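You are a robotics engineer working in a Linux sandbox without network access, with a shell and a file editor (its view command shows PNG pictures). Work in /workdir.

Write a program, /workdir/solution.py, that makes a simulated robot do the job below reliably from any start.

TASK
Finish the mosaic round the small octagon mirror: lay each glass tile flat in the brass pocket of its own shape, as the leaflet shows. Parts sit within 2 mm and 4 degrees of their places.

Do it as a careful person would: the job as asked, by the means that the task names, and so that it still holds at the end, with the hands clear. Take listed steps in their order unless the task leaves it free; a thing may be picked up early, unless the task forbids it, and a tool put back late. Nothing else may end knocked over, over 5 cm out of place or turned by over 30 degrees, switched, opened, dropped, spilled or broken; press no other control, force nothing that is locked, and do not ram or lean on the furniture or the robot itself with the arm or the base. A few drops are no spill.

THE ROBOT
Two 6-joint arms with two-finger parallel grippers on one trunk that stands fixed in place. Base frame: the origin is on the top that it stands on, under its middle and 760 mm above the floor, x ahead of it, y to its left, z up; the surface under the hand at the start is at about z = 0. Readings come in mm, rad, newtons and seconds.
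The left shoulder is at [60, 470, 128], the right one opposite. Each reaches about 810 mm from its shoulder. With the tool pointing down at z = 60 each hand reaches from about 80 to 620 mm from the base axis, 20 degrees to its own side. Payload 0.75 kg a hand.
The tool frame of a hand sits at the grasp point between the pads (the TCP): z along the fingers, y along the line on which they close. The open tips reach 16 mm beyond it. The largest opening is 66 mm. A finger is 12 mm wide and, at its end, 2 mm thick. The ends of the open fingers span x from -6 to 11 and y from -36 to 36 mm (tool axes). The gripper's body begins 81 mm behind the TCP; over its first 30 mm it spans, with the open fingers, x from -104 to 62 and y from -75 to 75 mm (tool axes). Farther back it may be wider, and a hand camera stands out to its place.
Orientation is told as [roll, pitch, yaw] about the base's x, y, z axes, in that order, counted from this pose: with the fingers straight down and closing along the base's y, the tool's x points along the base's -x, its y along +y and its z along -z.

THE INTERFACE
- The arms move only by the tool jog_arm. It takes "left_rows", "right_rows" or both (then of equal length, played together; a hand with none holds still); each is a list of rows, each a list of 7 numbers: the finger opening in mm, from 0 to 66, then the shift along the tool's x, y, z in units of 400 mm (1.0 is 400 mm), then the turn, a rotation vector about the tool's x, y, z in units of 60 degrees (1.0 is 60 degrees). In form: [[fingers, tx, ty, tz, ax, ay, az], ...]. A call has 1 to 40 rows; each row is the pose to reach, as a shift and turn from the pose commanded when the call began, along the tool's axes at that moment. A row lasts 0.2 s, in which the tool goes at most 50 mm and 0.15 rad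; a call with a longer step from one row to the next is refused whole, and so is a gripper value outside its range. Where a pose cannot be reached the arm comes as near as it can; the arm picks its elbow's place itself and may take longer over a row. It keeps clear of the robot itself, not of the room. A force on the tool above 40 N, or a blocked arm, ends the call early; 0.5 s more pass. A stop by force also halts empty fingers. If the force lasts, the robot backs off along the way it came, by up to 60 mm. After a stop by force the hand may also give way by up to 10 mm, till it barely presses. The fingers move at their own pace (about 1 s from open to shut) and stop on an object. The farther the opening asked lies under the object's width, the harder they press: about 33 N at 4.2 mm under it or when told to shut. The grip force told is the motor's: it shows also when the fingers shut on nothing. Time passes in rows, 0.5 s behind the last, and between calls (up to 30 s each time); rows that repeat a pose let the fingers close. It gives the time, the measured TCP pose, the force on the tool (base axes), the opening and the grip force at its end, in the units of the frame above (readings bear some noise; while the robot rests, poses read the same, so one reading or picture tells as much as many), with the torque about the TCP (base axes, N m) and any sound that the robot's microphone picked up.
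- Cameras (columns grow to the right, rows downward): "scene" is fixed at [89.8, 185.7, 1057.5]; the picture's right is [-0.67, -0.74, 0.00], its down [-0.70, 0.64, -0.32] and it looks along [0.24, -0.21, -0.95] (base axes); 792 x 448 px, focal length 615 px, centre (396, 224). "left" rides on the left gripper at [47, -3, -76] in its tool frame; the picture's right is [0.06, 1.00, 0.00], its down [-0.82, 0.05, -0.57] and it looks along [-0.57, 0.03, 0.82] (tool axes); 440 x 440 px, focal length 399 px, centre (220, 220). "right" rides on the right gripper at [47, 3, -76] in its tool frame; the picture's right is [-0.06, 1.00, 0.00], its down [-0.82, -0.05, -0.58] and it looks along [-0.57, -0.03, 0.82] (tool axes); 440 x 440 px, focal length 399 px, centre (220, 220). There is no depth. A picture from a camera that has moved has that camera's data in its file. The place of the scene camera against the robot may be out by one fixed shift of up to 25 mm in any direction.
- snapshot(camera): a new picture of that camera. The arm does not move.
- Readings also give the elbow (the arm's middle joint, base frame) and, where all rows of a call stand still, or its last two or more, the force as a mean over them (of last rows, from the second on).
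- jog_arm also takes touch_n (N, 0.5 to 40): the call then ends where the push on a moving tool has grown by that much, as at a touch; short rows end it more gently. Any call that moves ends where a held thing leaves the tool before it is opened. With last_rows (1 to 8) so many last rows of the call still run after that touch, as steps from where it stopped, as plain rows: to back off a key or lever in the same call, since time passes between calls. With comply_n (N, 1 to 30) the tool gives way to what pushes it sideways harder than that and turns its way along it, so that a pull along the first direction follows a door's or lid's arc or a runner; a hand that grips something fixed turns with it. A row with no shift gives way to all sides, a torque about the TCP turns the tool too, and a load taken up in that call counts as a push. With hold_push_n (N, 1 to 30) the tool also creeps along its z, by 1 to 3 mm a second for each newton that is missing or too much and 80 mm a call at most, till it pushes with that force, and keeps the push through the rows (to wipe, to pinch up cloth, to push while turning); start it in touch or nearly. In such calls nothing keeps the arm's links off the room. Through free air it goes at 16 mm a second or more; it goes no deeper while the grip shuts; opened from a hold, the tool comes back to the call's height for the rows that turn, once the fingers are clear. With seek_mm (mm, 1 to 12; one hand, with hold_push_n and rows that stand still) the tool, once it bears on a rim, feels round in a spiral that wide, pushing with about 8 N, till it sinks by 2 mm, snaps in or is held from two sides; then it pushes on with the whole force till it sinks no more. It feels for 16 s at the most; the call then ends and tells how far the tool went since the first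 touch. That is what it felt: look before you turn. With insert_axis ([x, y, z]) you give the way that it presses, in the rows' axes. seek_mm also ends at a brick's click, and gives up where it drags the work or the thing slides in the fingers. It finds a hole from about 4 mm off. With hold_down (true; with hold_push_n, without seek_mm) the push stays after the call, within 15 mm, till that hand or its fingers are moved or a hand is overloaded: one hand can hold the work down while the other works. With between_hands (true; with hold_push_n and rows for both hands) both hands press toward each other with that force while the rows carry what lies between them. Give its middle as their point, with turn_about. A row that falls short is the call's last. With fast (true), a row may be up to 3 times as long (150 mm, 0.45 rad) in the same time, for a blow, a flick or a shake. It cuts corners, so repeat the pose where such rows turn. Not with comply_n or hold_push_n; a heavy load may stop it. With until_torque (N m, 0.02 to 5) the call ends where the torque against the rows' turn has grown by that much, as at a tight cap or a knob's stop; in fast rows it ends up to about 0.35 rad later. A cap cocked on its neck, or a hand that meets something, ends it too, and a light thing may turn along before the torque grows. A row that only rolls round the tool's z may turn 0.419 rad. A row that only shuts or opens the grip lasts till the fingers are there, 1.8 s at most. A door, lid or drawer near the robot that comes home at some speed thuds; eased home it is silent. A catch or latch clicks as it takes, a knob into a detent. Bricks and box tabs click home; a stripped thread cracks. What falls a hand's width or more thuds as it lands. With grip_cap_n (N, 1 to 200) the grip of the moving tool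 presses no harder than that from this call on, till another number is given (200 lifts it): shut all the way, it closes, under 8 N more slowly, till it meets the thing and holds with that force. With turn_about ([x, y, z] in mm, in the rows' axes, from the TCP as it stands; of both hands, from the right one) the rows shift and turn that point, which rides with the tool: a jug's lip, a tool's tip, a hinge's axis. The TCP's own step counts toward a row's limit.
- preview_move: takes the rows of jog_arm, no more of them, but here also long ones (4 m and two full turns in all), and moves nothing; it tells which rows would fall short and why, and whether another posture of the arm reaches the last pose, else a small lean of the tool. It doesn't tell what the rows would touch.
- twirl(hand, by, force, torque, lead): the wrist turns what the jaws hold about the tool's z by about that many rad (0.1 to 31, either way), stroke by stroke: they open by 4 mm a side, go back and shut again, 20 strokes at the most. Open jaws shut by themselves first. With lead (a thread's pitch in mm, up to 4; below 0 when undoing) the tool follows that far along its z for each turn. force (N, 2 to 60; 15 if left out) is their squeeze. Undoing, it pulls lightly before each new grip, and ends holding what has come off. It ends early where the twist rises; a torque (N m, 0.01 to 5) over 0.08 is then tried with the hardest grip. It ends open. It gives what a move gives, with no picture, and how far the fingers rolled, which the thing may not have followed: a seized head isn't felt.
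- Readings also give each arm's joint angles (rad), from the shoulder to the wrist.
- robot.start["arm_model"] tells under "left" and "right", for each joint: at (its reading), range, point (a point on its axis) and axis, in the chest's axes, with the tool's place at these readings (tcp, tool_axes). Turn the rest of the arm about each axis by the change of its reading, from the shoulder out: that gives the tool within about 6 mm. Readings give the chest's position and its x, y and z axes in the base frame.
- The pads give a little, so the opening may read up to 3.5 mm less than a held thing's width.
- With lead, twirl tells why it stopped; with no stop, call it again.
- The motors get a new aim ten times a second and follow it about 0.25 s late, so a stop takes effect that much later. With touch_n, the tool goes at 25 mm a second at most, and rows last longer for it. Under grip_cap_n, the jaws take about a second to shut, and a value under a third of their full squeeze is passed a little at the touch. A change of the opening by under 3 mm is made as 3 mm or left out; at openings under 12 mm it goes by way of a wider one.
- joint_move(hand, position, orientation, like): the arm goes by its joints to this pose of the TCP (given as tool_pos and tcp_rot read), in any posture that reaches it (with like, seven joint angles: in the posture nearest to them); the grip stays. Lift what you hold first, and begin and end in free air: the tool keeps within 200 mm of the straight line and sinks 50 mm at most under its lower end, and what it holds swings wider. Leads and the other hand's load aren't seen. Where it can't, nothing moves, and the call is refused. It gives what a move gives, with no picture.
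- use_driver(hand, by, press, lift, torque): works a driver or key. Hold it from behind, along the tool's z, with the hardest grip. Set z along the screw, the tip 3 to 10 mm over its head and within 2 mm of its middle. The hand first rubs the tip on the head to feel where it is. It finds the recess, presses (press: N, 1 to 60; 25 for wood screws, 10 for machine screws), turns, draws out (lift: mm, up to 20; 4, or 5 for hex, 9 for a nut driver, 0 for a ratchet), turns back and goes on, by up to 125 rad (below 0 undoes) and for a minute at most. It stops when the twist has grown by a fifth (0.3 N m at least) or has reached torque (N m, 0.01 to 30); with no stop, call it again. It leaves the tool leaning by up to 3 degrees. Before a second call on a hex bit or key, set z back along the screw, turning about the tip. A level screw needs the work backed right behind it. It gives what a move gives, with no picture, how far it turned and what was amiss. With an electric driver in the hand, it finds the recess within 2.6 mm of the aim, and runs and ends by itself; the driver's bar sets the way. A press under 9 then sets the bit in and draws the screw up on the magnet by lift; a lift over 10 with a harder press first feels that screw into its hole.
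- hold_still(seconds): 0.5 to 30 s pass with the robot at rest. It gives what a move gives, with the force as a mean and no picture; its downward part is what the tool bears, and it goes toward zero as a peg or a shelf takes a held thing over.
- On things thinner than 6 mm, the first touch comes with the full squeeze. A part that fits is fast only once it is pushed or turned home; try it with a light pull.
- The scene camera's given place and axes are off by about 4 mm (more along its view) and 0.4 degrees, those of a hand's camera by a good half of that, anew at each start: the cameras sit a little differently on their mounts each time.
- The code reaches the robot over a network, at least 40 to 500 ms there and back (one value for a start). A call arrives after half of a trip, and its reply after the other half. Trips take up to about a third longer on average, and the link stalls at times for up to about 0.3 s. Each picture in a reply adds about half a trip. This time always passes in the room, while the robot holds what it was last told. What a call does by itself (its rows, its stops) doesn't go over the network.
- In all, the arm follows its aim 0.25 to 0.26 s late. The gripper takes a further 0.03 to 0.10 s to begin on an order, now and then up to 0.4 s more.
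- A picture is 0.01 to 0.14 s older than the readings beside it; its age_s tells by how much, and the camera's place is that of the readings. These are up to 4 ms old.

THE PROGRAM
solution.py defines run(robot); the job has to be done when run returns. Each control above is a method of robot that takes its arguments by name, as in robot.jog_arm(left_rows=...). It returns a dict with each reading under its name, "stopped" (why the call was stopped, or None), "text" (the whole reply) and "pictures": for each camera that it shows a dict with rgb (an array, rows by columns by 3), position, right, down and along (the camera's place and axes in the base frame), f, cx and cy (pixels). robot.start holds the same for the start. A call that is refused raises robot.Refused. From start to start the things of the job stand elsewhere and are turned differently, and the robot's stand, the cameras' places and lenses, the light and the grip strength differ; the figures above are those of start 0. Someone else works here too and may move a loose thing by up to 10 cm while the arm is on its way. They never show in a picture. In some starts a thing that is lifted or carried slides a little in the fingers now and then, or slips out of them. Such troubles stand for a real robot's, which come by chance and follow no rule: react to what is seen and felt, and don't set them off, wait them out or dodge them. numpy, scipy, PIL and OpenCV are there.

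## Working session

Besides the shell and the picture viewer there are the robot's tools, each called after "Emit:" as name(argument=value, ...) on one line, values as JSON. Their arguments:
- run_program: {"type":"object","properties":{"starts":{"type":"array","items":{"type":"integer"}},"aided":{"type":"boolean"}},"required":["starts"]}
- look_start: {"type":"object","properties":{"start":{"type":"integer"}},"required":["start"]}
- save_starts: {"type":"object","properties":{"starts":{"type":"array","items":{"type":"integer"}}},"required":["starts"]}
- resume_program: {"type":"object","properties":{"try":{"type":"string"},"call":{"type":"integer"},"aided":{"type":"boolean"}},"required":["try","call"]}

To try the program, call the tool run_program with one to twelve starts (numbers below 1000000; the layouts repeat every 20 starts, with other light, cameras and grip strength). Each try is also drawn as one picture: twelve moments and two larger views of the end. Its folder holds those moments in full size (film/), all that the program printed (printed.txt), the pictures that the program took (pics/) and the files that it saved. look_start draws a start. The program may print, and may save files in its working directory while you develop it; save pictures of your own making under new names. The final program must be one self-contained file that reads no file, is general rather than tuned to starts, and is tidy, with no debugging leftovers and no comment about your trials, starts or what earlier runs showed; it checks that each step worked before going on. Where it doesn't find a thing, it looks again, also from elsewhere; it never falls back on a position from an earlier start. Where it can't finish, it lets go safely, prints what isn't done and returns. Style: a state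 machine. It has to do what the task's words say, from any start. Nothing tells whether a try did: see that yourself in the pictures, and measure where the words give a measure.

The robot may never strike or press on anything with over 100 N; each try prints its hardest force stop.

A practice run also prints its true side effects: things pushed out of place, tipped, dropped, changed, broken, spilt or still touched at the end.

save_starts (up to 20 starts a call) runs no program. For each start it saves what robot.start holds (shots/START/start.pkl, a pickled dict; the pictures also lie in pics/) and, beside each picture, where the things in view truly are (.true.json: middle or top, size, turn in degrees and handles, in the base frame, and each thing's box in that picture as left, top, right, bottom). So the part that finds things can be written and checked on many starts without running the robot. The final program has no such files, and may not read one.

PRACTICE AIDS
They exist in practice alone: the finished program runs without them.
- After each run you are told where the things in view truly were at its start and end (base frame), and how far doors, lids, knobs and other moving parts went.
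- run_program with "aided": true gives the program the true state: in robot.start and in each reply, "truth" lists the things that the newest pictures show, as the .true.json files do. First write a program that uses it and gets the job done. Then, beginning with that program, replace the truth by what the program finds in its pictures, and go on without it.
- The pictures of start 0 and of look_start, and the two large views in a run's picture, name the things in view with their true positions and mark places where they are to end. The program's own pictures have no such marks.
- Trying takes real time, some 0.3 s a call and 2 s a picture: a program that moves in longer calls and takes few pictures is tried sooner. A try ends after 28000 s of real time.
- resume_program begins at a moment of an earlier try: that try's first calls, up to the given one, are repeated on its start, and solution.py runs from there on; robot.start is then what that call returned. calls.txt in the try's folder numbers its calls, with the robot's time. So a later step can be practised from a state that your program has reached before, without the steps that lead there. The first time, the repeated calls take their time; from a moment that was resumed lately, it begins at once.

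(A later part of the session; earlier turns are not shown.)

Emit:
run_program(starts=[22,23,25,26,32,39], aided=true)

```text
start 22: the program ran to its end; ended at 464 s after 325 calls; force stops 0; side effects: none; picture: runs/005_start22/film.png
truly, at the start (base frame, mm): small octagon mirror middle [338.0, 0.0, 18.0], turned -90.0 degrees; blue glass tile middle [469.0, -228.0, 16.0], turned 140.0 degrees; yellow glass tile middle [428.0, 296.0, 16.0], turned -19.0 degrees; teal glass tile middle [318.0, -304.0, 16.0], turned 134.0 degrees; purple glass tile middle [392.0, 385.0, 16.0], turned -92.0 degrees; white glass tile middle [200.0, -194.0, 16.0], turned 39.0 degrees; green glass tile middle [305.0, 403.0, 16.0], turned -166.0 degrees; blue glass tile middle [406.0, 199.0, 16.0], turned 88.0 degrees; yellow glass tile middle [435.0, -341.0, 16.0], turned -161.0 degrees; purple glass tile middle [485.0, 393.0, 16.0], turned 163.0 degrees; teal glass tile middle [484.0, -102.0, 16.0], turned -150.0 degrees; green glass tile middle [148.0, 87.0, 7.0], turned -1.0 degrees; mosaic work board middle [350.0, 0.0, 5.0], turned -90.0 degrees; leaflet middle [630.0, 0.0, 133.0], turned -90.0 degrees
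truly, at the end (base frame, mm): small octagon mirror middle [338.0, 0.0, 18.0], turned -90.0 degrees; blue glass tile middle [353.0, -76.0, 30.0], turned -91.0 degrees; yellow glass tile middle [428.0, 296.0, 16.0], turned -19.0 degrees; purple glass tile middle [403.0, 36.0, 30.0], turned -90.0 degrees; white glass tile middle [200.0, -194.0, 16.0], turned 39.0 degrees; green glass tile middle [327.0, 80.0, 30.0], turned -91.0 degrees; blue glass tile middle [279.0, 70.0, 30.0], turned -90.0 degrees; yellow glass tile middle [275.0, 22.0, 34.0], turned -90.0 degrees; purple glass tile middle [251.0, -5.0, 30.0], turned -90.0 degrees; green glass tile middle [292.0, -76.0, 33.0], turned -90.0 degrees; laptop middle [422.0, -704.0, 8.0], turned -78.0 degrees; laptop lid middle [568.0, -673.0, 120.0], turned to 110.1 degrees (shut 0.0, open 125.0); mosaic work board middle [350.0, 0.0, 5.0], turned -90.0 degrees; rust skirt middle [434.0, 770.0, 9.0], its own corners (two of the hem, then the upper outer ends) [[221.0, 1014.0, 5.0], [221.0, 527.0, 1.0], [659.0, 595.0, 5.0], [660.0, 944.0, 6.0]], the middle of its top edge [659.0, 780.0, 3.0], 100% lying open; ironing pad middle [435.0, 770.0, 4.0], turned -90.0 degrees
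truly, parts that move: laptop lid turns from 0 (shut) to 125 (open) degrees: 110.1 at the start, 110.1 to 110.1 on the way, 110.1 at the end
[305, 245, 70, 64, 64, 63, 56, 55, 55, 54, 46, 40, 28, 27, 22, 21, 20, 20, 14, 13, 10, 10]
frame [329.63   1.25  31.36  -0.01   0.     0.03]
cal [325.09   1.12  27.5    0.     0.    -0.34] 0.28325310468593234
seen [0, 1, 2, 3, 4, 5, 6, 7, 8, 9, 10]
10 right 41.7 [ 0.24  0.   -0.16] [ 0.19  0.71 -0.67] [3.4, 4.0, 8.6]
9 skip
8 right 41.5 [-0.17  0.18  0.16] [-1.16 -1.32  2.97] [-1.0, -2.1, 11.5]
2 left 41.4 [ 0.07 -0.01 -0.29] [-0.29 -0.22 -1.15] [0.9, -0.5, 7.3]
1 skip
0 left 41.5 [ 0.15  0.1  -0.28] [0.25 0.27 3.18] [2.1, -2.7, 12.2]
5 left 41.4 [0.12 0.07 0.06] [0.72 0.42 0.43] [0.7, 0.6, 3.2]
   odd 358.1 {'stopped': 'stopped in row 3 (right hand): the held thing left the tool; the commanded pose is now the measured one', 'stopped in row 3 (right hand)': 'the held thing left the tool; the commanded pose is now the measured one'}
4 interrupted stopped in row 3 (right hand): the held thing left the tool; the commanded pose is now the measured one
3 left 41.7 [-0.11  0.02  0.05] [-0.06 -0.53 -0.37] [-3.1, 5.1, 5.3]
7 right 41.7 [-0.   -0.2  -0.12] [-0.21 -1.22  4.72] [-0.3, -0.5, 15.1]
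6 right 41.5 [-0.02  0.02  0.35] [ 0.03 -0.4   2.43] [-1.5, -3.2, 9.1]
cpu 10

start 23: the program ran to its end; ended at 547 s after 330 calls; force stops 0; side effects: none; picture: runs/005_start23/film.png
truly, at the start (base frame, mm): small octagon mirror middle [338.0, 0.0, 18.0], turned -90.0 degrees; blue glass tile middle [451.0, -215.0, 16.0], turned 89.0 degrees; yellow glass tile middle [477.0, 399.0, 16.0], turned 12.0 degrees; teal glass tile middle [219.0, -335.0, 16.0], turned -157.0 degrees; purple glass tile middle [434.0, 193.0, 16.0], turned 13.0 degrees; white glass tile middle [155.0, -128.0, 11.0], turned 17.0 degrees; green glass tile middle [382.0, 385.0, 16.0], turned 137.0 degrees; blue glass tile middle [309.0, 290.0, 16.0], turned -89.0 degrees; yellow glass tile middle [432.0, -294.0, 16.0], turned 174.0 degrees; purple glass tile middle [486.0, 301.0, 16.0], turned -16.0 degrees; teal glass tile middle [484.0, -102.0, 16.0], turned -150.0 degrees; green glass tile middle [215.0, 339.0, 16.0], turned -141.0 degrees; mosaic work board middle [350.0, 0.0, 5.0], turned -90.0 degrees; leaflet middle [630.0, 0.0, 133.0], turned -90.0 degrees
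truly, at the end (base frame, mm): small octagon mirror middle [338.0, 0.0, 18.0], turned -90.0 degrees; blue glass tile middle [353.0, -76.0, 30.0], turned -90.0 degrees; yellow glass tile middle [477.0, 399.0, 16.0], turned 12.0 degrees; teal glass tile middle [407.0, -13.0, 30.0], turned -90.0 degrees; purple glass tile middle [403.0, 37.0, 30.0], turned -90.0 degrees; white glass tile middle [155.0, -128.0, 11.0], turned 17.0 degrees; green glass tile middle [326.0, 81.0, 30.0], turned -90.0 degrees; blue glass tile middle [279.0, 70.0, 30.0], turned -90.0 degrees; yellow glass tile middle [256.0, 31.0, 32.0], turned -89.0 degrees; purple glass tile middle [250.0, -4.0, 30.0], turned -91.0 degrees; teal glass tile middle [260.0, -44.0, 30.0], turned -90.0 degrees; green glass tile middle [292.0, -74.0, 30.0], turned -90.0 degrees; laptop middle [422.0, -704.0, 8.0], turned -78.0 degrees; laptop lid middle [568.0, -673.0, 120.0], turned to 110.1 degrees (shut 0.0, open 125.0); mosaic work board middle [350.0, 0.0, 5.0], turned -90.0 degrees; rust skirt middle [434.0, 770.0, 9.0], its own corners (two of the hem, then the upper outer ends) [[221.0, 1014.0, 5.0], [221.0, 527.0, 1.0], [659.0, 595.0, 5.0], [660.0, 944.0, 6.0]], the middle of its top edge [659.0, 780.0, 3.0], 100% lying open
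truly, parts that move: iron heat dial turns from 0 (shut) to 270 (open) degrees: 0 at the start, 0 to 0 on the way, 0 at the end; laptop lid turns from 0 (shut) to 125 (open) degrees: 110.1 at the start, 110.1 to 110.1 on the way, 110.1 at the end
[326, 256, 70, 67, 66, 61, 61, 58, 56, 55, 51, 48, 30, 25, 23, 21, 20, 18, 17, 15, 14, 13]
frame [326.32  -3.5   30.97  -0.01  -0.     0.04]
cal [325.74  -0.09  27.46   0.     0.    -0.07] 0.20661669297910784
seen [0, 1, 2, 3, 4, 5, 6, 7, 8, 9, 10]
10 right 41.8 [-0.05  0.09  0.18] [ 0.9   0.08 -1.74] [-10.8, -14.4, 3.2]
9 skip
8 right 41.6 [ 0.04  0.05 -0.15] [-0.13 -1.17 -0.65] [0.3, 1.6, 5.0]
2 left 41.4 [-0.25 -0.08 -0.16] [-0.55  0.59 -0.92] [1.8, -2.3, 3.5]
1 skip
0 left 41.4 [0.09 0.03 0.03] [-0.45  0.98 -0.26] [2.1, -2.4, 3.0]
5 left 41.4 [-0.06  0.13  0.29] [-0.06 -0.4  -1.02] [-0.1, -0.8, 3.2]
4 right 41.4 [ 0.68 -0.25  0.07] [2.21 0.33 6.59] [1.8, 2.6, 15.8]
3 left 41.8 [-0.17 -0.06  0.32] [-0.21  0.26 -0.96] [0.7, -1.3, 5.7]
7 left 41.6 [-0.24 -0.07 -0.1 ] [-0.08  0.26 -1.24] [3.9, -7.8, 10.6]
6 right 41.6 [0.04 0.03 0.07] [ 0.81 -0.24 -0.8 ] [-0.8, -1.4, 7.5]
cpu 10

start 25: the program ran to its end; ended at 577 s after 328 calls; force stops 0; side effects: none; picture: runs/005_start25/film.png
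truly, at the start (base frame, mm): small octagon mirror middle [338.0, -100.0, 18.0], turned -90.0 degrees; blue glass tile middle [399.0, -270.0, 16.0], turned 91.0 degrees; yellow glass tile middle [342.0, 289.0, 16.0], turned 153.0 degrees; teal glass tile middle [253.0, -408.0, 16.0], turned 130.0 degrees; purple glass tile middle [430.0, 83.0, 16.0], turned -64.0 degrees; white glass tile middle [156.0, -162.0, 11.0], turned -165.0 degrees; green glass tile middle [470.0, 278.0, 16.0], turned -22.0 degrees; blue glass tile middle [317.0, 101.0, 16.0], turned 120.0 degrees; yellow glass tile middle [367.0, -401.0, 16.0], turned 129.0 degrees; purple glass tile middle [486.0, 0.0, 16.0], turned -15.0 degrees; teal glass tile middle [484.0, -202.0, 16.0], turned -150.0 degrees; green glass tile middle [137.0, 39.0, 7.0], turned 4.0 degrees; mosaic work board middle [350.0, -100.0, 5.0], turned -90.0 degrees; leaflet middle [630.0, -100.0, 133.0], turned -90.0 degrees
truly, at the end (base frame, mm): small octagon mirror middle [338.0, -100.0, 18.0], turned -90.0 degrees; blue glass tile middle [353.0, -176.0, 30.0], turned -90.0 degrees; teal glass tile middle [407.0, -116.0, 32.0], turned -90.0 degrees; purple glass tile middle [403.0, -65.0, 30.0], turned -90.0 degrees; white glass tile middle [156.0, -162.0, 11.0], turned -165.0 degrees; green glass tile middle [327.0, -20.0, 30.0], turned -91.0 degrees; blue glass tile middle [279.0, -30.0, 30.0], turned -89.0 degrees; yellow glass tile middle [255.0, -69.0, 30.0], turned -90.0 degrees; purple glass tile middle [250.0, -105.0, 30.0], turned -91.0 degrees; teal glass tile middle [260.0, -144.0, 30.0], turned -90.0 degrees; green glass tile middle [293.0, -175.0, 30.0], turned -90.0 degrees; mosaic work board middle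 [350.0, -100.0, 5.0], turned -90.0 degrees; rust skirt middle [434.0, 670.0, 9.0], its own corners (two of the hem, then the upper outer ends) [[221.0, 914.0, 5.0], [221.0, 427.0, 1.0], [659.0, 495.0, 5.0], [659.0, 844.0, 6.0]], the middle of its top edge [659.0, 680.0, 3.0], 100% lying open; ironing pad middle [435.0, 670.0, 4.0], turned -90.0 degrees; leaflet middle [630.0, -100.0, 133.0], turned -90.0 degrees
truly, parts that move: laptop lid turns from 0 (shut) to 125 (open) degrees: 110.1 at the start, 110.1 to 110.1 on the way, 110.1 at the end; lint roller's sticky roll turns from 0 (shut) to 360 (open) degrees: 0 at the start, 0 to 0 on the way, 0 at the end
[294, 288, 206, 81, 67, 62, 53, 51, 50, 42, 39, 37, 35, 34, 21, 19, 17, 16, 14, 13, 11, 11]
frame [330.84 -94.09  25.77   0.03  -0.01  -0.05]
cal [ 325.89 -105.2    27.45    0.      0.     -0.82] 0.1766492568414209
seen [0, 1, 2, 3, 4, 5, 6, 7, 8, 9, 10]
10 right 41.7 [ 0.23 -0.22  0.01] [ 0.12 -0.92  2.36] [3.2, 2.1, 13.0]
9 skip
8 right 41.6 [-0.07 -0.09 -0.14] [-0.79 -0.64 -0.68] [1.4, 1.0, 7.9]
2 left 41.4 [ 0.04  0.24 -0.23] [-0.76  1.15 -1.58] [-7.5, 16.3, 2.9]
1 skip
0 left 41.5 [-0.   -0.09 -0.06] [ 1.07  0.43 -0.29] [2.6, -3.2, 8.9]
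5 left 41.4 [-0.11  0.17  0.34] [ 0.45 -0.19  0.87] [-0.1, 1.9, 9.3]
4 right 41.5 [ 0.2   0.   -0.09] [-0.4  -0.01 -0.07] [0.5, 0.5, 6.8]
3 left 41.7 [ 0.18 -0.08  0.3 ] [ 0.98  0.33 -0.88] [3.0, -6.9, 6.5]
7 right 41.6 [0.01 0.08 0.02] [-0.23  0.16 -0.39] [0.6, 0.5, 8.7]
6 right 41.6 [ 0.17 -0.26  0.16] [-0.46 -0.16 -0.09] [1.4, 2.3, 7.8]
cpu 10

start 26: the program ran to its end; ended at 572 s after 343 calls; force stops 0; side effects: none; picture: runs/005_start26/film.png
truly, at the start (base frame, mm): small octagon mirror middle [327.0, 65.0, 18.0], turned -90.0 degrees; blue glass tile middle [335.0, -118.0, 16.0], turned -53.0 degrees; yellow glass tile middle [476.0, 232.0, 16.0], turned -99.0 degrees; teal glass tile middle [259.0, -303.0, 16.0], turned -159.0 degrees; purple glass tile middle [409.0, 460.0, 16.0], turned -143.0 degrees; white glass tile middle [230.0, -145.0, 16.0], turned -130.0 degrees; green glass tile middle [496.0, 441.0, 16.0], turned 77.0 degrees; blue glass tile middle [344.0, 334.0, 16.0], turned -154.0 degrees; yellow glass tile middle [457.0, -302.0, 16.0], turned -47.0 degrees; purple glass tile middle [464.0, 340.0, 16.0], turned -110.0 degrees; teal glass tile middle [473.0, -38.0, 16.0], turned -150.0 degrees; green glass tile middle [169.0, 260.0, 15.0], turned -147.0 degrees; mosaic work board middle [339.0, 65.0, 5.0], turned -90.0 degrees; leaflet middle [630.0, 50.0, 133.0], turned -90.0 degrees
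truly, at the end (base frame, mm): small octagon mirror middle [328.0, 65.0, 18.0], turned -90.0 degrees; blue glass tile middle [343.0, -11.0, 30.0], turned -91.0 degrees; yellow glass tile middle [382.0, 4.0, 30.0], turned -91.0 degrees; teal glass tile middle [397.0, 52.0, 33.0], turned -90.0 degrees; purple glass tile middle [396.0, 103.0, 32.0], turned -90.0 degrees; white glass tile middle [368.0, 136.0, 30.0], turned -90.0 degrees; green glass tile middle [313.0, 145.0, 32.0], turned -89.0 degrees; blue glass tile middle [267.0, 134.0, 33.0], turned -90.0 degrees; yellow glass tile middle [245.0, 97.0, 30.0], turned -90.0 degrees; purple glass tile middle [239.0, 62.0, 30.0], turned -90.0 degrees; teal glass tile middle [249.0, 22.0, 30.0], turned -91.0 degrees; green glass tile middle [168.0, 260.0, 15.0], turned -147.0 degrees; laptop middle [422.0, -654.0, 8.0], turned -78.0 degrees; mosaic work board middle [339.0, 65.0, 5.0], turned -90.0 degrees; laptop lid middle [568.0, -623.0, 120.0], turned to 110.1 degrees (shut 0.0, open 125.0)
truly, parts that move: laptop lid turns from 0 (shut) to 125 (open) degrees: 110.1 at the start, 110.1 to 110.1 on the way, 110.1 at the end
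[240, 216, 213, 70, 64, 56, 54, 50, 45, 42, 42, 39, 32, 30, 24, 24, 22, 21, 20, 17, 8, 6]
frame [320.85  55.12  30.93  -0.03  -0.04  -0.  ]
cal fail 22
cal [311.79  65.32  27.45   0.     0.    -0.22] 0.28870322133148424
seen [0, 1, 2, 3, 4, 5, 6, 7, 8, 9, 10]
10 right 42.3 [ 0.25  0.   -0.09] [ 1.33 -0.76  4.52] [1.4, 0.0, 14.3]
9 left 41.5 [0.14 0.04 0.07] [ 0.22  0.68 -0.54] [5.5, -8.6, 9.5]
8 right 41.8 [-0.06  0.12  0.1 ] [-0.69 -0.85 -1.34] [-1.7, -1.2, 5.0]
2 left 41.5 [ 0.03 -0.46  0.14] [-0.22  1.35  4.25] [-3.3, 4.1, 18.4]
1 left 41.8 [-0.08  0.14  0.13] [-0.7   0.27  2.1 ] [-2.4, 1.5, 9.6]
0 left 41.5 [-0.23 -0.93  0.39] [4.35 1.07 5.3 ] [3.6, -2.2, 13.6]
5 left 41.5 [-0.32 -0.2   0.14] [-0.52 -0.23 -0.56] [-0.3, 1.3, 5.5]
4 right 41.5 [ 0.49 -0.02  0.43] [0.21 0.05 3.63] [-3.4, -13.2, 9.7]
3 left 41.8 [-0.49 -0.39  0.55] [-0.18 -0.02  4.53] [-2.7, 4.5, 17.1]
7 skip
6 right 41.5 [0.28 0.01 0.56] [ 0.68 -0.38  2.95] [-0.7, -2.7, 8.1]
cpu 10

start 32: the program ran to its end; ended at 476 s after 325 calls; force stops 0; side effects: none; picture: runs/005_start32/film.png
truly, at the start (base frame, mm): small octagon mirror middle [338.0, 0.0, 18.0], turned -90.0 degrees; blue glass tile middle [408.0, -197.0, 16.0], turned -20.0 degrees; yellow glass tile middle [342.0, 376.0, 16.0], turned 53.0 degrees; teal glass tile middle [259.0, -389.0, 16.0], turned -41.0 degrees; purple glass tile middle [437.0, 338.0, 16.0], turned 156.0 degrees; white glass tile middle [162.0, -124.0, 13.0], turned -49.0 degrees; green glass tile middle [500.0, 42.0, 16.0], turned -105.0 degrees; blue glass tile middle [317.0, 201.0, 16.0], turned 120.0 degrees; yellow glass tile middle [427.0, -392.0, 16.0], turned 79.0 degrees; purple glass tile middle [361.0, 283.0, 16.0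], turned 86.0 degrees; teal glass tile middle [484.0, -102.0, 16.0], turned -150.0 degrees; green glass tile middle [211.0, 226.0, 16.0], turned 51.0 degrees; mosaic work board middle [350.0, 0.0, 5.0], turned -90.0 degrees; leaflet middle [630.0, 0.0, 133.0], turned -90.0 degrees
truly, at the end (base frame, mm): small octagon mirror middle [338.0, 0.0, 18.0], turned -90.0 degrees; blue glass tile middle [354.0, -76.0, 30.0], turned -90.0 degrees; yellow glass tile middle [342.0, 376.0, 16.0], turned 53.0 degrees; teal glass tile middle [407.0, -14.0, 30.0], turned -90.0 degrees; purple glass tile middle [403.0, 36.0, 30.0], turned -89.0 degrees; white glass tile middle [162.0, -124.0, 13.0], turned -49.0 degrees; green glass tile middle [326.0, 79.0, 30.0], turned -90.0 degrees; blue glass tile middle [278.0, 70.0, 30.0], turned -90.0 degrees; yellow glass tile middle [256.0, 31.0, 30.0], turned -90.0 degrees; purple glass tile middle [251.0, -4.0, 30.0], turned -90.0 degrees; teal glass tile middle [260.0, -43.0, 30.0], turned -90.0 degrees; green glass tile middle [292.0, -74.0, 30.0], turned -90.0 degrees; laptop middle [422.0, -704.0, 8.0], turned -78.0 degrees; laptop lid middle [568.0, -673.0, 120.0], turned to 110.1 degrees (shut 0.0, open 125.0); mosaic work board middle [350.0, 0.0, 5.0], turned -90.0 degrees; rust skirt middle [434.0, 770.0, 9.0], its own corners (two of the hem, then the upper outer ends) [[221.0, 1014.0, 5.0], [221.0, 527.0, 1.0], [659.0, 595.0, 5.0], [660.0, 944.0, 6.0]], the middle of its top edge [659.0, 780.0, 3.0], 100% lying open
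truly, parts that move: laptop lid turns from 0 (shut) to 125 (open) degrees: 110.1 at the start, 110.1 to 110.1 on the way, 110.1 at the end
[312, 282, 70, 65, 65, 61, 57, 54, 53, 51, 45, 39, 32, 27, 23, 21, 18, 18, 15, 13, 12, 9]
frame [329.87  13.54  25.85   0.04   0.     0.05]
cal [332.52  -2.44  27.51   0.     0.    -0.13] 0.2471687954288783
seen [0, 1, 2, 3, 4, 5, 6, 7, 8, 9, 10]
10 right 41.7 [-0.16  0.22  0.08] [ 0.27 -0.52  0.16] [-2.7, -4.3, 8.6]
9 skip
8 right 41.6 [ 0.08  0.03 -0.03] [ 0.47 -0.39  1.39] [-0.2, 0.7, 9.3]
2 left 41.4 [-0.15 -0.46  0.01] [-0.17 -0.64 -0.28] [0.6, -2.1, 7.0]
1 skip
0 left 41.6 [0.23 0.24 0.54] [-0.06 -0.24 -0.79] [4.7, -6.5, 12.4]
5 left 41.4 [-0.14 -0.1   0.12] [-0.55  1.46 -1.39] [1.8, -3.2, 7.3]
4 right 41.4 [ 0.6  -0.09  0.3 ] [1.35 1.75 6.69] [1.8, 5.3, 14.6]
3 left 41.7 [ 0.12  0.07 -0.14] [-0.18  0.15 -1.41] [1.3, -2.5, 6.1]
7 left 41.6 [-0.21 -0.19  0.02] [-0.07  0.39 -1.61] [1.8, -3.7, 5.5]
6 right 41.6 [-0.1  -0.02 -0.06] [0.72 0.71 0.36] [0.0, 1.3, 4.0]
cpu 10

start 39: the program ran to its end; ended at 400 s after 269 calls; force stops 0; side effects: none; picture: runs/005_start39/film.png
truly, at the start (base frame, mm): small octagon mirror middle [338.0, 0.0, 18.0], turned -90.0 degrees; blue glass tile middle [436.0, -220.0, 16.0], turned -151.0 degrees; yellow glass tile middle [337.0, 402.0, 16.0], turned 169.0 degrees; teal glass tile middle [312.0, -404.0, 16.0], turned 20.0 degrees; purple glass tile middle [479.0, 373.0, 16.0], turned -84.0 degrees; white glass tile middle [254.0, -242.0, 16.0], turned -160.0 degrees; green glass tile middle [369.0, 310.0, 16.0], turned 14.0 degrees; blue glass tile middle [346.0, 230.0, 16.0], turned -122.0 degrees; yellow glass tile middle [526.0, -264.0, 14.0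], turned 135.0 degrees; purple glass tile middle [466.0, 171.0, 16.0], turned -157.0 degrees; teal glass tile middle [484.0, -102.0, 16.0], turned -150.0 degrees; green glass tile middle [178.0, 237.0, 15.0], turned 168.0 degrees; mosaic work board middle [350.0, 0.0, 5.0], turned -90.0 degrees; leaflet middle [630.0, 0.0, 133.0], turned -90.0 degrees
truly, at the end (base frame, mm): small octagon mirror middle [338.0, 0.0, 18.0], turned -90.0 degrees; blue glass tile middle [353.0, -76.0, 30.0], turned -90.0 degrees; yellow glass tile middle [337.0, 402.0, 16.0], turned 169.0 degrees; teal glass tile middle [406.0, -14.0, 30.0], turned -90.0 degrees; purple glass tile middle [403.0, 36.0, 30.0], turned -90.0 degrees; white glass tile middle [254.0, -242.0, 16.0], turned -160.0 degrees; green glass tile middle [326.0, 81.0, 30.0], turned -90.0 degrees; blue glass tile middle [279.0, 70.0, 30.0], turned -90.0 degrees; yellow glass tile middle [526.0, -264.0, 14.0], turned 135.0 degrees; purple glass tile middle [249.0, -4.0, 30.0], turned -90.0 degrees; teal glass tile middle [261.0, -44.0, 32.0], turned -89.0 degrees; green glass tile middle [178.0, 237.0, 15.0], turned 169.0 degrees; laptop middle [422.0, -704.0, 8.0], turned -78.0 degrees; laptop lid middle [568.0, -673.0, 120.0], turned to 110.1 degrees (shut 0.0, open 125.0); mosaic work board middle [350.0, 0.0, 5.0], turned -90.0 degrees; rust skirt middle [434.0, 770.0, 9.0], its own corners (two of the hem, then the upper outer ends) [[221.0, 1014.0, 5.0], [221.0, 527.0, 1.0], [659.0, 595.0, 5.0], [660.0, 944.0, 6.0]], the middle of its top edge [659.0, 780.0, 3.0], 100% lying open
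truly, parts that move: laptop lid turns from 0 (shut) to 125 (open) degrees: 110.1 at the start, 110.1 to 110.1 on the way, 110.1 at the end
[273, 240, 66, 66, 58, 56, 56, 56, 53, 53, 52, 39, 28, 28, 21, 20, 20, 18, 16, 14, 13, 11]
frame [345.51  -0.49  23.28   0.04  -0.08   0.02]
cal [327.63  -0.01  27.58   0.     0.     0.43] 0.2616441893751649
seen [0, 1, 2, 3, 4, 5, 6, 7, 8, 9, 10]
10 right 41.9 [-0.29  0.2  -0.09] [ 0.32 -0.71 -1.09] [-1.0, -2.7, 7.4]
9 skip
8 right 41.9 [ 0.05  0.18 -0.03] [-0.97 -1.39 -0.95] [-0.4, 0.5, 4.3]
2 left 41.5 [0.29 0.08 0.05] [-0.41  0.85 -0.42] [2.1, -4.3, 8.3]
1 skip
0 left 41.7 [-0.01  0.08 -0.11] [-0.93  0.2   1.84] [-4.6, 4.6, 6.5]
5 left 41.5 [-0.07 -0.1  -0.22] [-0.25  0.75 -0.65] [-2.8, 8.6, 2.4]
4 no grasp
3 left 41.9 [-0.36 -0.15  1.06] [ 0.43 -0.1   3.16] [-0.1, -0.3, 11.1]
7 skip
6 right 41.7 [ 0.26 -0.14  0.06] [ 1.   -0.16  2.61] [0.4, 2.0, 9.1]
cpu 9
```

```bash
cd /workdir && ls -la . src dev runs && cat src/a_base.py src/b_arm.py
```

```text
.:
total 76
drwxr-xr-x  9 agent agent  4096 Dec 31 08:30 .
drwxr-xr-x 22 root  root   4096 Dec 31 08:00 ..
drwxr-xr-x  2 agent agent  4096 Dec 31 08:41 dev
-rw-r--r--  1 agent agent   987 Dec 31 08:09 mont.py
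drwxr-xr-x  2 agent agent  4096 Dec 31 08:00 pics
drwxr-xr-x 14 agent agent  4096 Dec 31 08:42 runs
drwxr-xr-x 22 agent agent  4096 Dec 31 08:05 shots
-rw-r--r--  1 agent agent 35383 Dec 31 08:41 solution.py
drwxr-xr-x  2 agent agent  4096 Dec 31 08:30 src
drwxr-xr-x  3 agent agent  4096 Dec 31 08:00 start0
drwxr-xr-x  2 agent agent  4096 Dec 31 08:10 v

dev:
total 55588
drwxr-xr-x 2 agent agent     4096 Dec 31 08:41 .
drwxr-xr-x 9 agent agent     4096 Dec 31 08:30 ..
-rw-r--r-- 1 agent agent  1071923 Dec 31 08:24 cal.pkl
-rw-r--r-- 1 agent agent     4484 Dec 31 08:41 collect.py
-rw-r--r-- 1 agent agent 55759828 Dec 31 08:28 fing.pkl
-rw-r--r-- 1 agent agent     1518 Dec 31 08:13 kin.py
-rw-r--r-- 1 agent agent     2465 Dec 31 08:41 load.py
-rw-r--r-- 1 agent agent     4468 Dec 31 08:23 mir.py
-rw-r--r-- 1 agent agent     1970 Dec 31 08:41 rec.py
-rw-r--r-- 1 agent agent      377 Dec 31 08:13 t1.py
-rw-r--r-- 1 agent agent      919 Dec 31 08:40 t10.py
-rw-r--r-- 1 agent agent     1424 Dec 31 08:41 t11.py
-rw-r--r-- 1 agent agent      649 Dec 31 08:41 t12.py
-rw-r--r-- 1 agent agent      582 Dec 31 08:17 t2.py
-rw-r--r-- 1 agent agent      947 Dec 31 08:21 t3.py
-rw-r--r-- 1 agent agent     1658 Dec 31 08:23 t4.py
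-rw-r--r-- 1 agent agent     1682 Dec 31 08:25 t5.py
-rw-r--r-- 1 agent agent     1624 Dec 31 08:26 t6.py
-rw-r--r-- 1 agent agent     1200 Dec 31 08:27 t7.py
-rw-r--r-- 1 agent agent     1502 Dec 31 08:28 t8.py
-rw-r--r-- 1 agent agent     1506 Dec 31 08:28 t9.py

runs:
total 56
drwxr-xr-x 14 agent agent 4096 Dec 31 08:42 .
drwxr-xr-x  9 agent agent 4096 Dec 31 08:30 ..
drwxr-xr-x  4 agent agent 4096 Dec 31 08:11 002_start0
drwxr-xr-x  4 agent agent 4096 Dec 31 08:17 003_start0
drwxr-xr-x  4 agent agent 4096 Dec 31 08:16 003_start1
drwxr-xr-x  4 agent agent 4096 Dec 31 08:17 003_start2
drwxr-xr-x  4 agent agent 4096 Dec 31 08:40 004_start20
drwxr-xr-x  4 agent agent 4096 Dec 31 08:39 004_start21
drwxr-xr-x  4 agent agent 4096 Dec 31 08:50 005_start22
drwxr-xr-x  4 agent agent 4096 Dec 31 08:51 005_start23
drwxr-xr-x  4 agent agent 4096 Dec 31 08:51 005_start25
drwxr-xr-x  4 agent agent 4096 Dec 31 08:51 005_start26
drwxr-xr-x  4 agent agent 4096 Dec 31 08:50 005_start32
drwxr-xr-x  4 agent agent 4096 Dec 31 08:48 005_start39

src:
total 40
drwxr-xr-x 2 agent agent  4096 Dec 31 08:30 .
drwxr-xr-x 9 agent agent  4096 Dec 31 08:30 ..
-rw-r--r-- 1 agent agent  6323 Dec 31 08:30 a_base.py
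-rw-r--r-- 1 agent agent  8161 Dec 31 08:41 b_arm.py
-rw-r--r-- 1 agent agent 12247 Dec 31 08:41 c_view.py
-rw-r--r-- 1 agent agent  2198 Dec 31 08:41 e_room.py
"""Lay the glass tiles into the brass pockets round the octagon mirror.

The hand cameras find the brass frame, which also serves to calibrate both arms.
A state machine then takes the tiles in the leaflet's order: find, grasp, measure
in the hand, carry, insert corner first, inspect. Lengths are mm, angles rad, and
poses are 4 x 4 matrices in the base frame unless said otherwise.
"""
import enum
import itertools
from dataclasses import dataclass

import cv2
import numpy as np
from numpy.linalg import inv, norm
from scipy.optimize import least_squares
from scipy.spatial.transform import Rotation

# ---------------------------------------------------------------- geometry

X, Y, Z = np.eye(3)
DEG = np.pi / 180


def pose(position=(0, 0, 0), turn=(0, 0, 0)):
    """The pose with this position and rotation vector."""
    matrix = np.eye(4)
    matrix[:3, :3] = cv2.Rodrigues(np.array(turn, float))[0]
    matrix[:3, 3] = position
    return matrix


def turned(turn, about=(0, 0, 0)):
    """The motion that turns by a rotation vector about a point."""
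    return pose(about, turn) @ pose(np.negative(about))


def parts(matrix):
    """A pose's position and rotation vector as six numbers."""
    return np.r_[matrix[:3, 3], Rotation.from_matrix(matrix[:3, :3]).as_rotvec()]


def apply(matrix, points):
    return np.asarray(points) @ matrix[:3, :3].T + matrix[:3, 3]


def raised(matrix, height):
    return pose(Z * height) @ matrix


def unit(vectors):
    return vectors / np.maximum(norm(vectors, axis=-1, keepdims=True), 1e-9)


def heading(angle):
    return np.array([np.cos(angle), np.sin(angle), 0])


def yaw_of(matrix):
    return np.arctan2(matrix[1, 0] - matrix[0, 1], matrix[0, 0] + matrix[1, 1])


def tilt_of(matrix):
    return np.arccos(np.clip(abs(matrix[2, 2]), 0, 1))


def wrapped(angle):
    return (angle + np.pi) % (2 * np.pi) - np.pi


# ---------------------------------------------------------------- the kit
# The frame's own axes: origin in its middle on top of the brass, x to the hanger.

INNER_RIM = (55.0, 58.0)
OUTER_RIM = (102.0, 106.0)
FRAME_RADIUS = 121.0
FRAME_HEIGHT = 18.5
BOARD_HEIGHT = 9.0
POCKET_DEPTH = 3.5
DIVIDER_WIDTH = 3.0
PLAY = 0.7
THICKNESS = 13.0
GRIP_WIDTH = OUTER_RIM[0] - INNER_RIM[1] - 2 * PLAY

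# Bearings at which each divider meets the middle of the inner and of the outer rim.
DIVIDERS = DEG * np.array([
    (7.59, 14.14), (44.24, 37.81), (75.63, 82.13), (103.03, 101.93),
    (141.74, 148.17), (173.26, 169.97), (191.90, 195.09), (232.40, 225.85),
    (261.70, 268.16), (306.26, 300.87), (327.86, 330.04), (367.59, 374.14)])
COLOURS = ("purple", "white", "green", "blue", "yellow", "purple",
           "teal", "green", "blue", "yellow", "teal")
LEAFLET_ORDER = (10, 9, 8, 2, 1, 0, 5, 4, 3, 7, 6)


def side_at(bearing):
    """The number of the octagon's side that lies at this bearing."""
    return round(bearing / (45 * DEG))


def on_octagon(bearing, apothem):
    return heading(bearing) * apothem / np.cos(bearing - side_at(bearing) * 45 * DEG)


def octagon(apothem, first=0, last=8):
    """An octagon's corners between two of its sides, anticlockwise."""
    return [on_octagon((side + 0.5) * 45 * DEG, apothem) for side in range(first, last)]


def pocket_rim(number, rim, inset):
    """A pocket's corners along the inner (0) or outer (1) rim, anticlockwise."""
    apothem = (INNER_RIM[1] + inset, OUTER_RIM[0] - inset)[rim]
    ends, sides = [], []
    for bearings, sign in ((DIVIDERS[number], 1), (DIVIDERS[number + 1], -1)):
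        foot = on_octagon(bearings[0], np.mean(INNER_RIM))
        along = unit(on_octagon(bearings[1], np.mean(OUTER_RIM)) - foot)
        foot = foot + sign * (DIVIDER_WIDTH / 2 + inset) * np.cross(Z, along)
        sides.append(side_at(bearings[rim]))
        outward = heading(sides[-1] * 45 * DEG)
        ends.append(foot + along * (apothem - foot @ outward) / (along @ outward))
    return [ends[0], *octagon(apothem, *sides), ends[1]]


def pocket_outline(number, inset=0.0):
    return np.array(pocket_rim(number, 1, inset) + pocket_rim(number, 0, inset)[::-1])


def edges_of(outline):
    return np.stack([outline, np.roll(outline, -1, axis=0)], axis=1)


def cut_up(edges, length, margin):
    """Cut edges into pieces of about this length, leaving out their ends."""
    pieces = []
    for start, end in edges:
        size = norm(end - start)
        count = max(1, round((size - 2 * margin) / length))
        stops = start + np.linspace(margin, size - margin, count + 1)[:, None] * unit(end - start)
        pieces += zip(stops[:-1], stops[1:])
    return np.array(pieces)


# Seen from above, the brass lies to the left of each of these pieces.
BRASS_EDGES = cut_up(np.concatenate(
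    [edges_of(pocket_outline(number)[::-1]) for number in range(len(COLOURS))]
    + [edges_of(np.array(octagon(OUTER_RIM[1])))]), 5.0, 1.5)


class Tile:
    """A tile's shape (origin in the middle of its top) and what is known of it."""

    def __init__(self, number):
        self.number = number
        self.colour = COLOURS[number]
        self.name = f"{self.colour} tile {number + 1}"
        outline = pocket_outline(number, PLAY)
        moments = cv2.moments(outline[:, :2].astype(np.float32))
        middle = np.array([moments["m10"], moments["m01"], 0]) / moments["m00"]
        self.seat = pose(middle + Z * (THICKNESS - POCKET_DEPTH))
        self.top = outline - middle
        self.corners = np.concatenate([self.top, self.top - Z * THICKNESS])
        self.grips = [pose(-middle) @ grip for grip in self.grip_sites()]
        self.pose = None
        self.seated = False
        self.attempts = 0

    def grip_sites(self):
        """Poses midway between parallel edges, with y pointing to the outer edge."""
        inner = pocket_rim(self.number, 0, PLAY)
        edges = [inner] if len(inner) == 2 else [inner[1::-1], inner[1:]]
        for start, end in edges:
            length, along = norm(end - start), unit(end - start)
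            if length < 12.5:
                continue
            reach = length / 2 if len(inner) == 2 else np.clip(length / 2, 9, 11)
            outward = np.cross(Z, along) * np.sign(np.cross(Z, along) @ start)
            yield pose(start + along * reach + outward * GRIP_WIDTH / 2,
                       Z * np.arctan2(-outward[0], outward[1]))


# ---------------------------------------------------------------- the arms

DOWNWARD = turned(Y * np.pi)
FINGERTIPS = np.array([2.5, 0.0, 16.0])
OPEN = 66.0
SHUT = 0.0
ROW_SHIFT = 30.0
ROW_TURN = 0.125

# How far each joint rests from its aim under its load, and through friction.
SAG = np.array([0.0, 0.020, 0.008, 0.0, -0.001, 0.0])
FRICTION = np.array([0.0015, 0.015, 0.010, 0.005, 0.0055, 0.004])


class Interrupted(Exception):
    """A move did not run to its end."""


class Arm:
    """Moves one arm to true poses, making up for joint offsets, sag and friction."""

    def __init__(self, robot, side):
        self.robot, self.side = robot, side
        model = robot.start["arm_model"][side]
        _, shoulder, _, elbow, _, wrist, _ = np.array(model["point"])
        self.sense = np.sign(model["axis"][0][2])
        self.shoulder = shoulder + robot.start["chest position"]
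        self.upper, self.fore = norm(elbow - shoulder), norm(wrist - elbow)
        self.hand = norm(model["tcp"] - wrist)
        ahead = (elbow - shoulder) @ heading(self.sense * model["at"][0])
        self.crook = np.arctan2(ahead, (elbow - shoulder)[2]) - model["at"][1]
        self.offsets = np.zeros(6)
        self.footing = np.eye(4)
        self.trim = np.zeros((3, 6))
        self.opening = OPEN
        self.read(robot.start)
        self.told_mount = inv(self.told) @ camera_pose(robot.start["pictures"][side])
        self.mount = self.told_mount
        self.forget_aim()

    def forward(self, joints):
        """The tool's pose at these joint angles, as the robot itself reckons it."""
        waist, shoulder, elbow, roll, pitch, twist = joints
        base = pose(self.shoulder, Z * self.sense * waist)
        upper = apply(turned(Y * (shoulder + self.crook)), Z * self.upper)
        return (base @ pose(upper, Y * (shoulder + elbow))
                @ pose(Z * self.fore, Z * self.sense * roll) @ turned(Y * pitch)
                @ pose(Z * self.hand, Z * self.sense * twist))

    def inverse(self, tool):
        """The joint angles for a pose of the tool; a stretched arm if it is too far."""
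        wrist = apply(tool, -Z * self.hand) - self.shoulder
        waist = np.arctan2(wrist[1], wrist[0])
        cosine = (wrist @ wrist - self.upper ** 2 - self.fore ** 2) / (2 * self.upper * self.fore)
        bend = np.arccos(np.clip(cosine, -1, 1))
        lean = (np.arctan2(norm(wrist[:2]), wrist[2])
                - np.arctan2(self.fore * np.sin(bend), self.upper + self.fore * np.cos(bend)))
        rest = inv(turned(Z * waist) @ turned(Y * (lean + bend))) @ tool
        return np.array([self.sense * waist, lean - self.crook, bend + self.crook,
                         self.sense * np.arctan2(rest[1, 2], rest[0, 2]),
                         np.arccos(np.clip(rest[2, 2], -1, 1)),
                         self.sense * np.arctan2(rest[2, 1], -rest[2, 0])])

    def true_pose(self, joints):
        return self.footing @ self.forward(joints + self.offsets)

    def joints_for(self, tool):
        return self.inverse(inv(self.footing) @ tool) - self.offsets

    def reaches(self, tool, spare=0.0):
        """Whether the pose is in reach with so many rad to spare in the joints."""
        _, _, elbow, roll, pitch, twist = self.joints_for(tool)
        return min(elbow - 0.44, 2.85 - elbow, 1.3 - abs(roll), pitch - 0.3,
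                   2.1 - pitch, 2.95 - abs(twist)) > spare

    def read(self, reply):
        turn = Rotation.from_euler("xyz", reply[f"{self.side}_tcp_rot"]).as_rotvec()
        self.told = pose(reply[f"{self.side}_tool_pos"], turn) @ DOWNWARD
        self.width = reply[f"{self.side}_grip_width"]

    @property
    def joints(self):
        return self.inverse(self.told)

    @property
    def tool(self):
        return self.true_pose(self.joints)

    def look(self):
        picture = self.robot.snapshot(camera=self.side)["pictures"][self.side]
        self.told = camera_pose(picture) @ inv(self.told_mount)
        return View(self, picture)

    def forget_aim(self):
        """Take the measured pose for the commanded one, as the robot does at a stop."""
        self.aim = self.told
        self.aim_known = False

    def renew_aim(self):
        """In free air, command the present pose outright, so that the aim is known."""
        if self.aim_known:
            return
        self.aim = self.forward(self.joints - SAG)
        angles = Rotation.from_matrix((self.aim @ DOWNWARD)[:3, :3]).as_euler("xyz")
        try:
            self.read(self.robot.joint_move(
                hand=self.side, position=self.aim[:3, 3].tolist(), orientation=angles.tolist(),
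                like=np.insert(self.inverse(self.aim), 2, 0).tolist()))
            self.aim_known = True
        except self.robot.Refused:
            self.forget_aim()

    def jog(self, steps):
        """Play motions from the commanded pose as the rows of one call."""
        scale = np.repeat([400, 60 * DEG], 3)
        rows = [[float(self.opening), *(parts(step) / scale).tolist()] for step in steps]
        try:
            reply = self.robot.jog_arm(**{f"{self.side}_rows": rows})
        except self.robot.Refused as refusal:
            raise Interrupted(str(refusal)) from refusal
        self.read(reply)
        self.aim = self.aim @ steps[-1]
        trouble = reply["stopped"] or next(
            (key for key in reply if key.startswith(f"{self.side} hand")), None)
        if trouble:
            self.forget_aim()
            raise Interrupted(trouble)

    def grip(self, opening):
        self.opening = opening
        self.jog([np.eye(4)] * 2)

    def line(self, start, goal, shift=ROW_SHIFT, turn=ROW_TURN):
        """Poses along a straight way that eases to its end and keeps the wrist in range."""
        first, last = self.joints_for(start), self.joints_for(goal)
        between = [self.forward(joints) for joints in np.linspace(first, last, 9)]
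        turning = 8 * max(norm(parts(inv(a) @ b)[3:]) for a, b in zip(between, between[1:]))
        count = int(max(norm((goal - start)[:3, 3]) / shift, turning / turn)) + 1
        poses = []
        for share in np.r_[np.arange(0.7, count), count] / count:
            tool = self.true_pose(first + share * (last - first))
            tool[:3, 3] = (start + share * (goal - start))[:3, 3]
            poses.append(tool)
        return poses

    def follow(self, poses, learning=0.0):
        """Go through the poses, aiming ahead in each joint by its friction."""
        last, way, aims = self.joints, np.zeros(6, int), [self.aim]
        for tool in poses:
            joints = self.joints_for(tool)
            moves = abs(joints - last) > 0.001
            way = np.where(moves, np.sign(joints - last), way).astype(int)
            last = np.where(moves, joints, last)
            lead = FRICTION * way - SAG + self.trim[way, range(6)]
            aim = self.forward(joints + lead)
            step = parts(inv(aims[-1]) @ aim)
            count = int(max(norm(step[:3]) / 48, norm(step[3:]) / 0.147)) + 1
            aims += [aims[-1] @ pose(*np.split(step * (i + 1) / count, 2)) for i in range(count)]
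        aims = aims[1:] + aims[-1:]
        while aims:
            steps = [inv(self.aim) @ aim for aim in aims[:40]]
            steps = list(itertools.takewhile(lambda step: norm(parts(step)[3:]) < 2.9, steps))
            self.jog(steps)
            aims = aims[len(steps):]
        miss = np.clip(self.joints_for(poses[-1]) - self.joints, -0.008, 0.008)
        self.trim[way, range(6)] += learning * miss * abs(way)
        self.trim = np.clip(self.trim, -0.012, 0.012)

    def move(self, *goals, shift=ROW_SHIFT):
        """Go through free air, by straight ways from goal to goal."""
        starts = (self.tool, *goals)
        self.follow([tool for start, goal in zip(starts, goals)
                     for tool in self.line(start, goal, shift)], learning=0.2)

    def settle(self, goal, tolerance):
        """Correct the remaining error, a few times at the most."""
        for _ in range(3):
            if norm((self.tool - goal)[:3, 3]) < tolerance:
                break
            self.follow([goal], learning=0.4)
```

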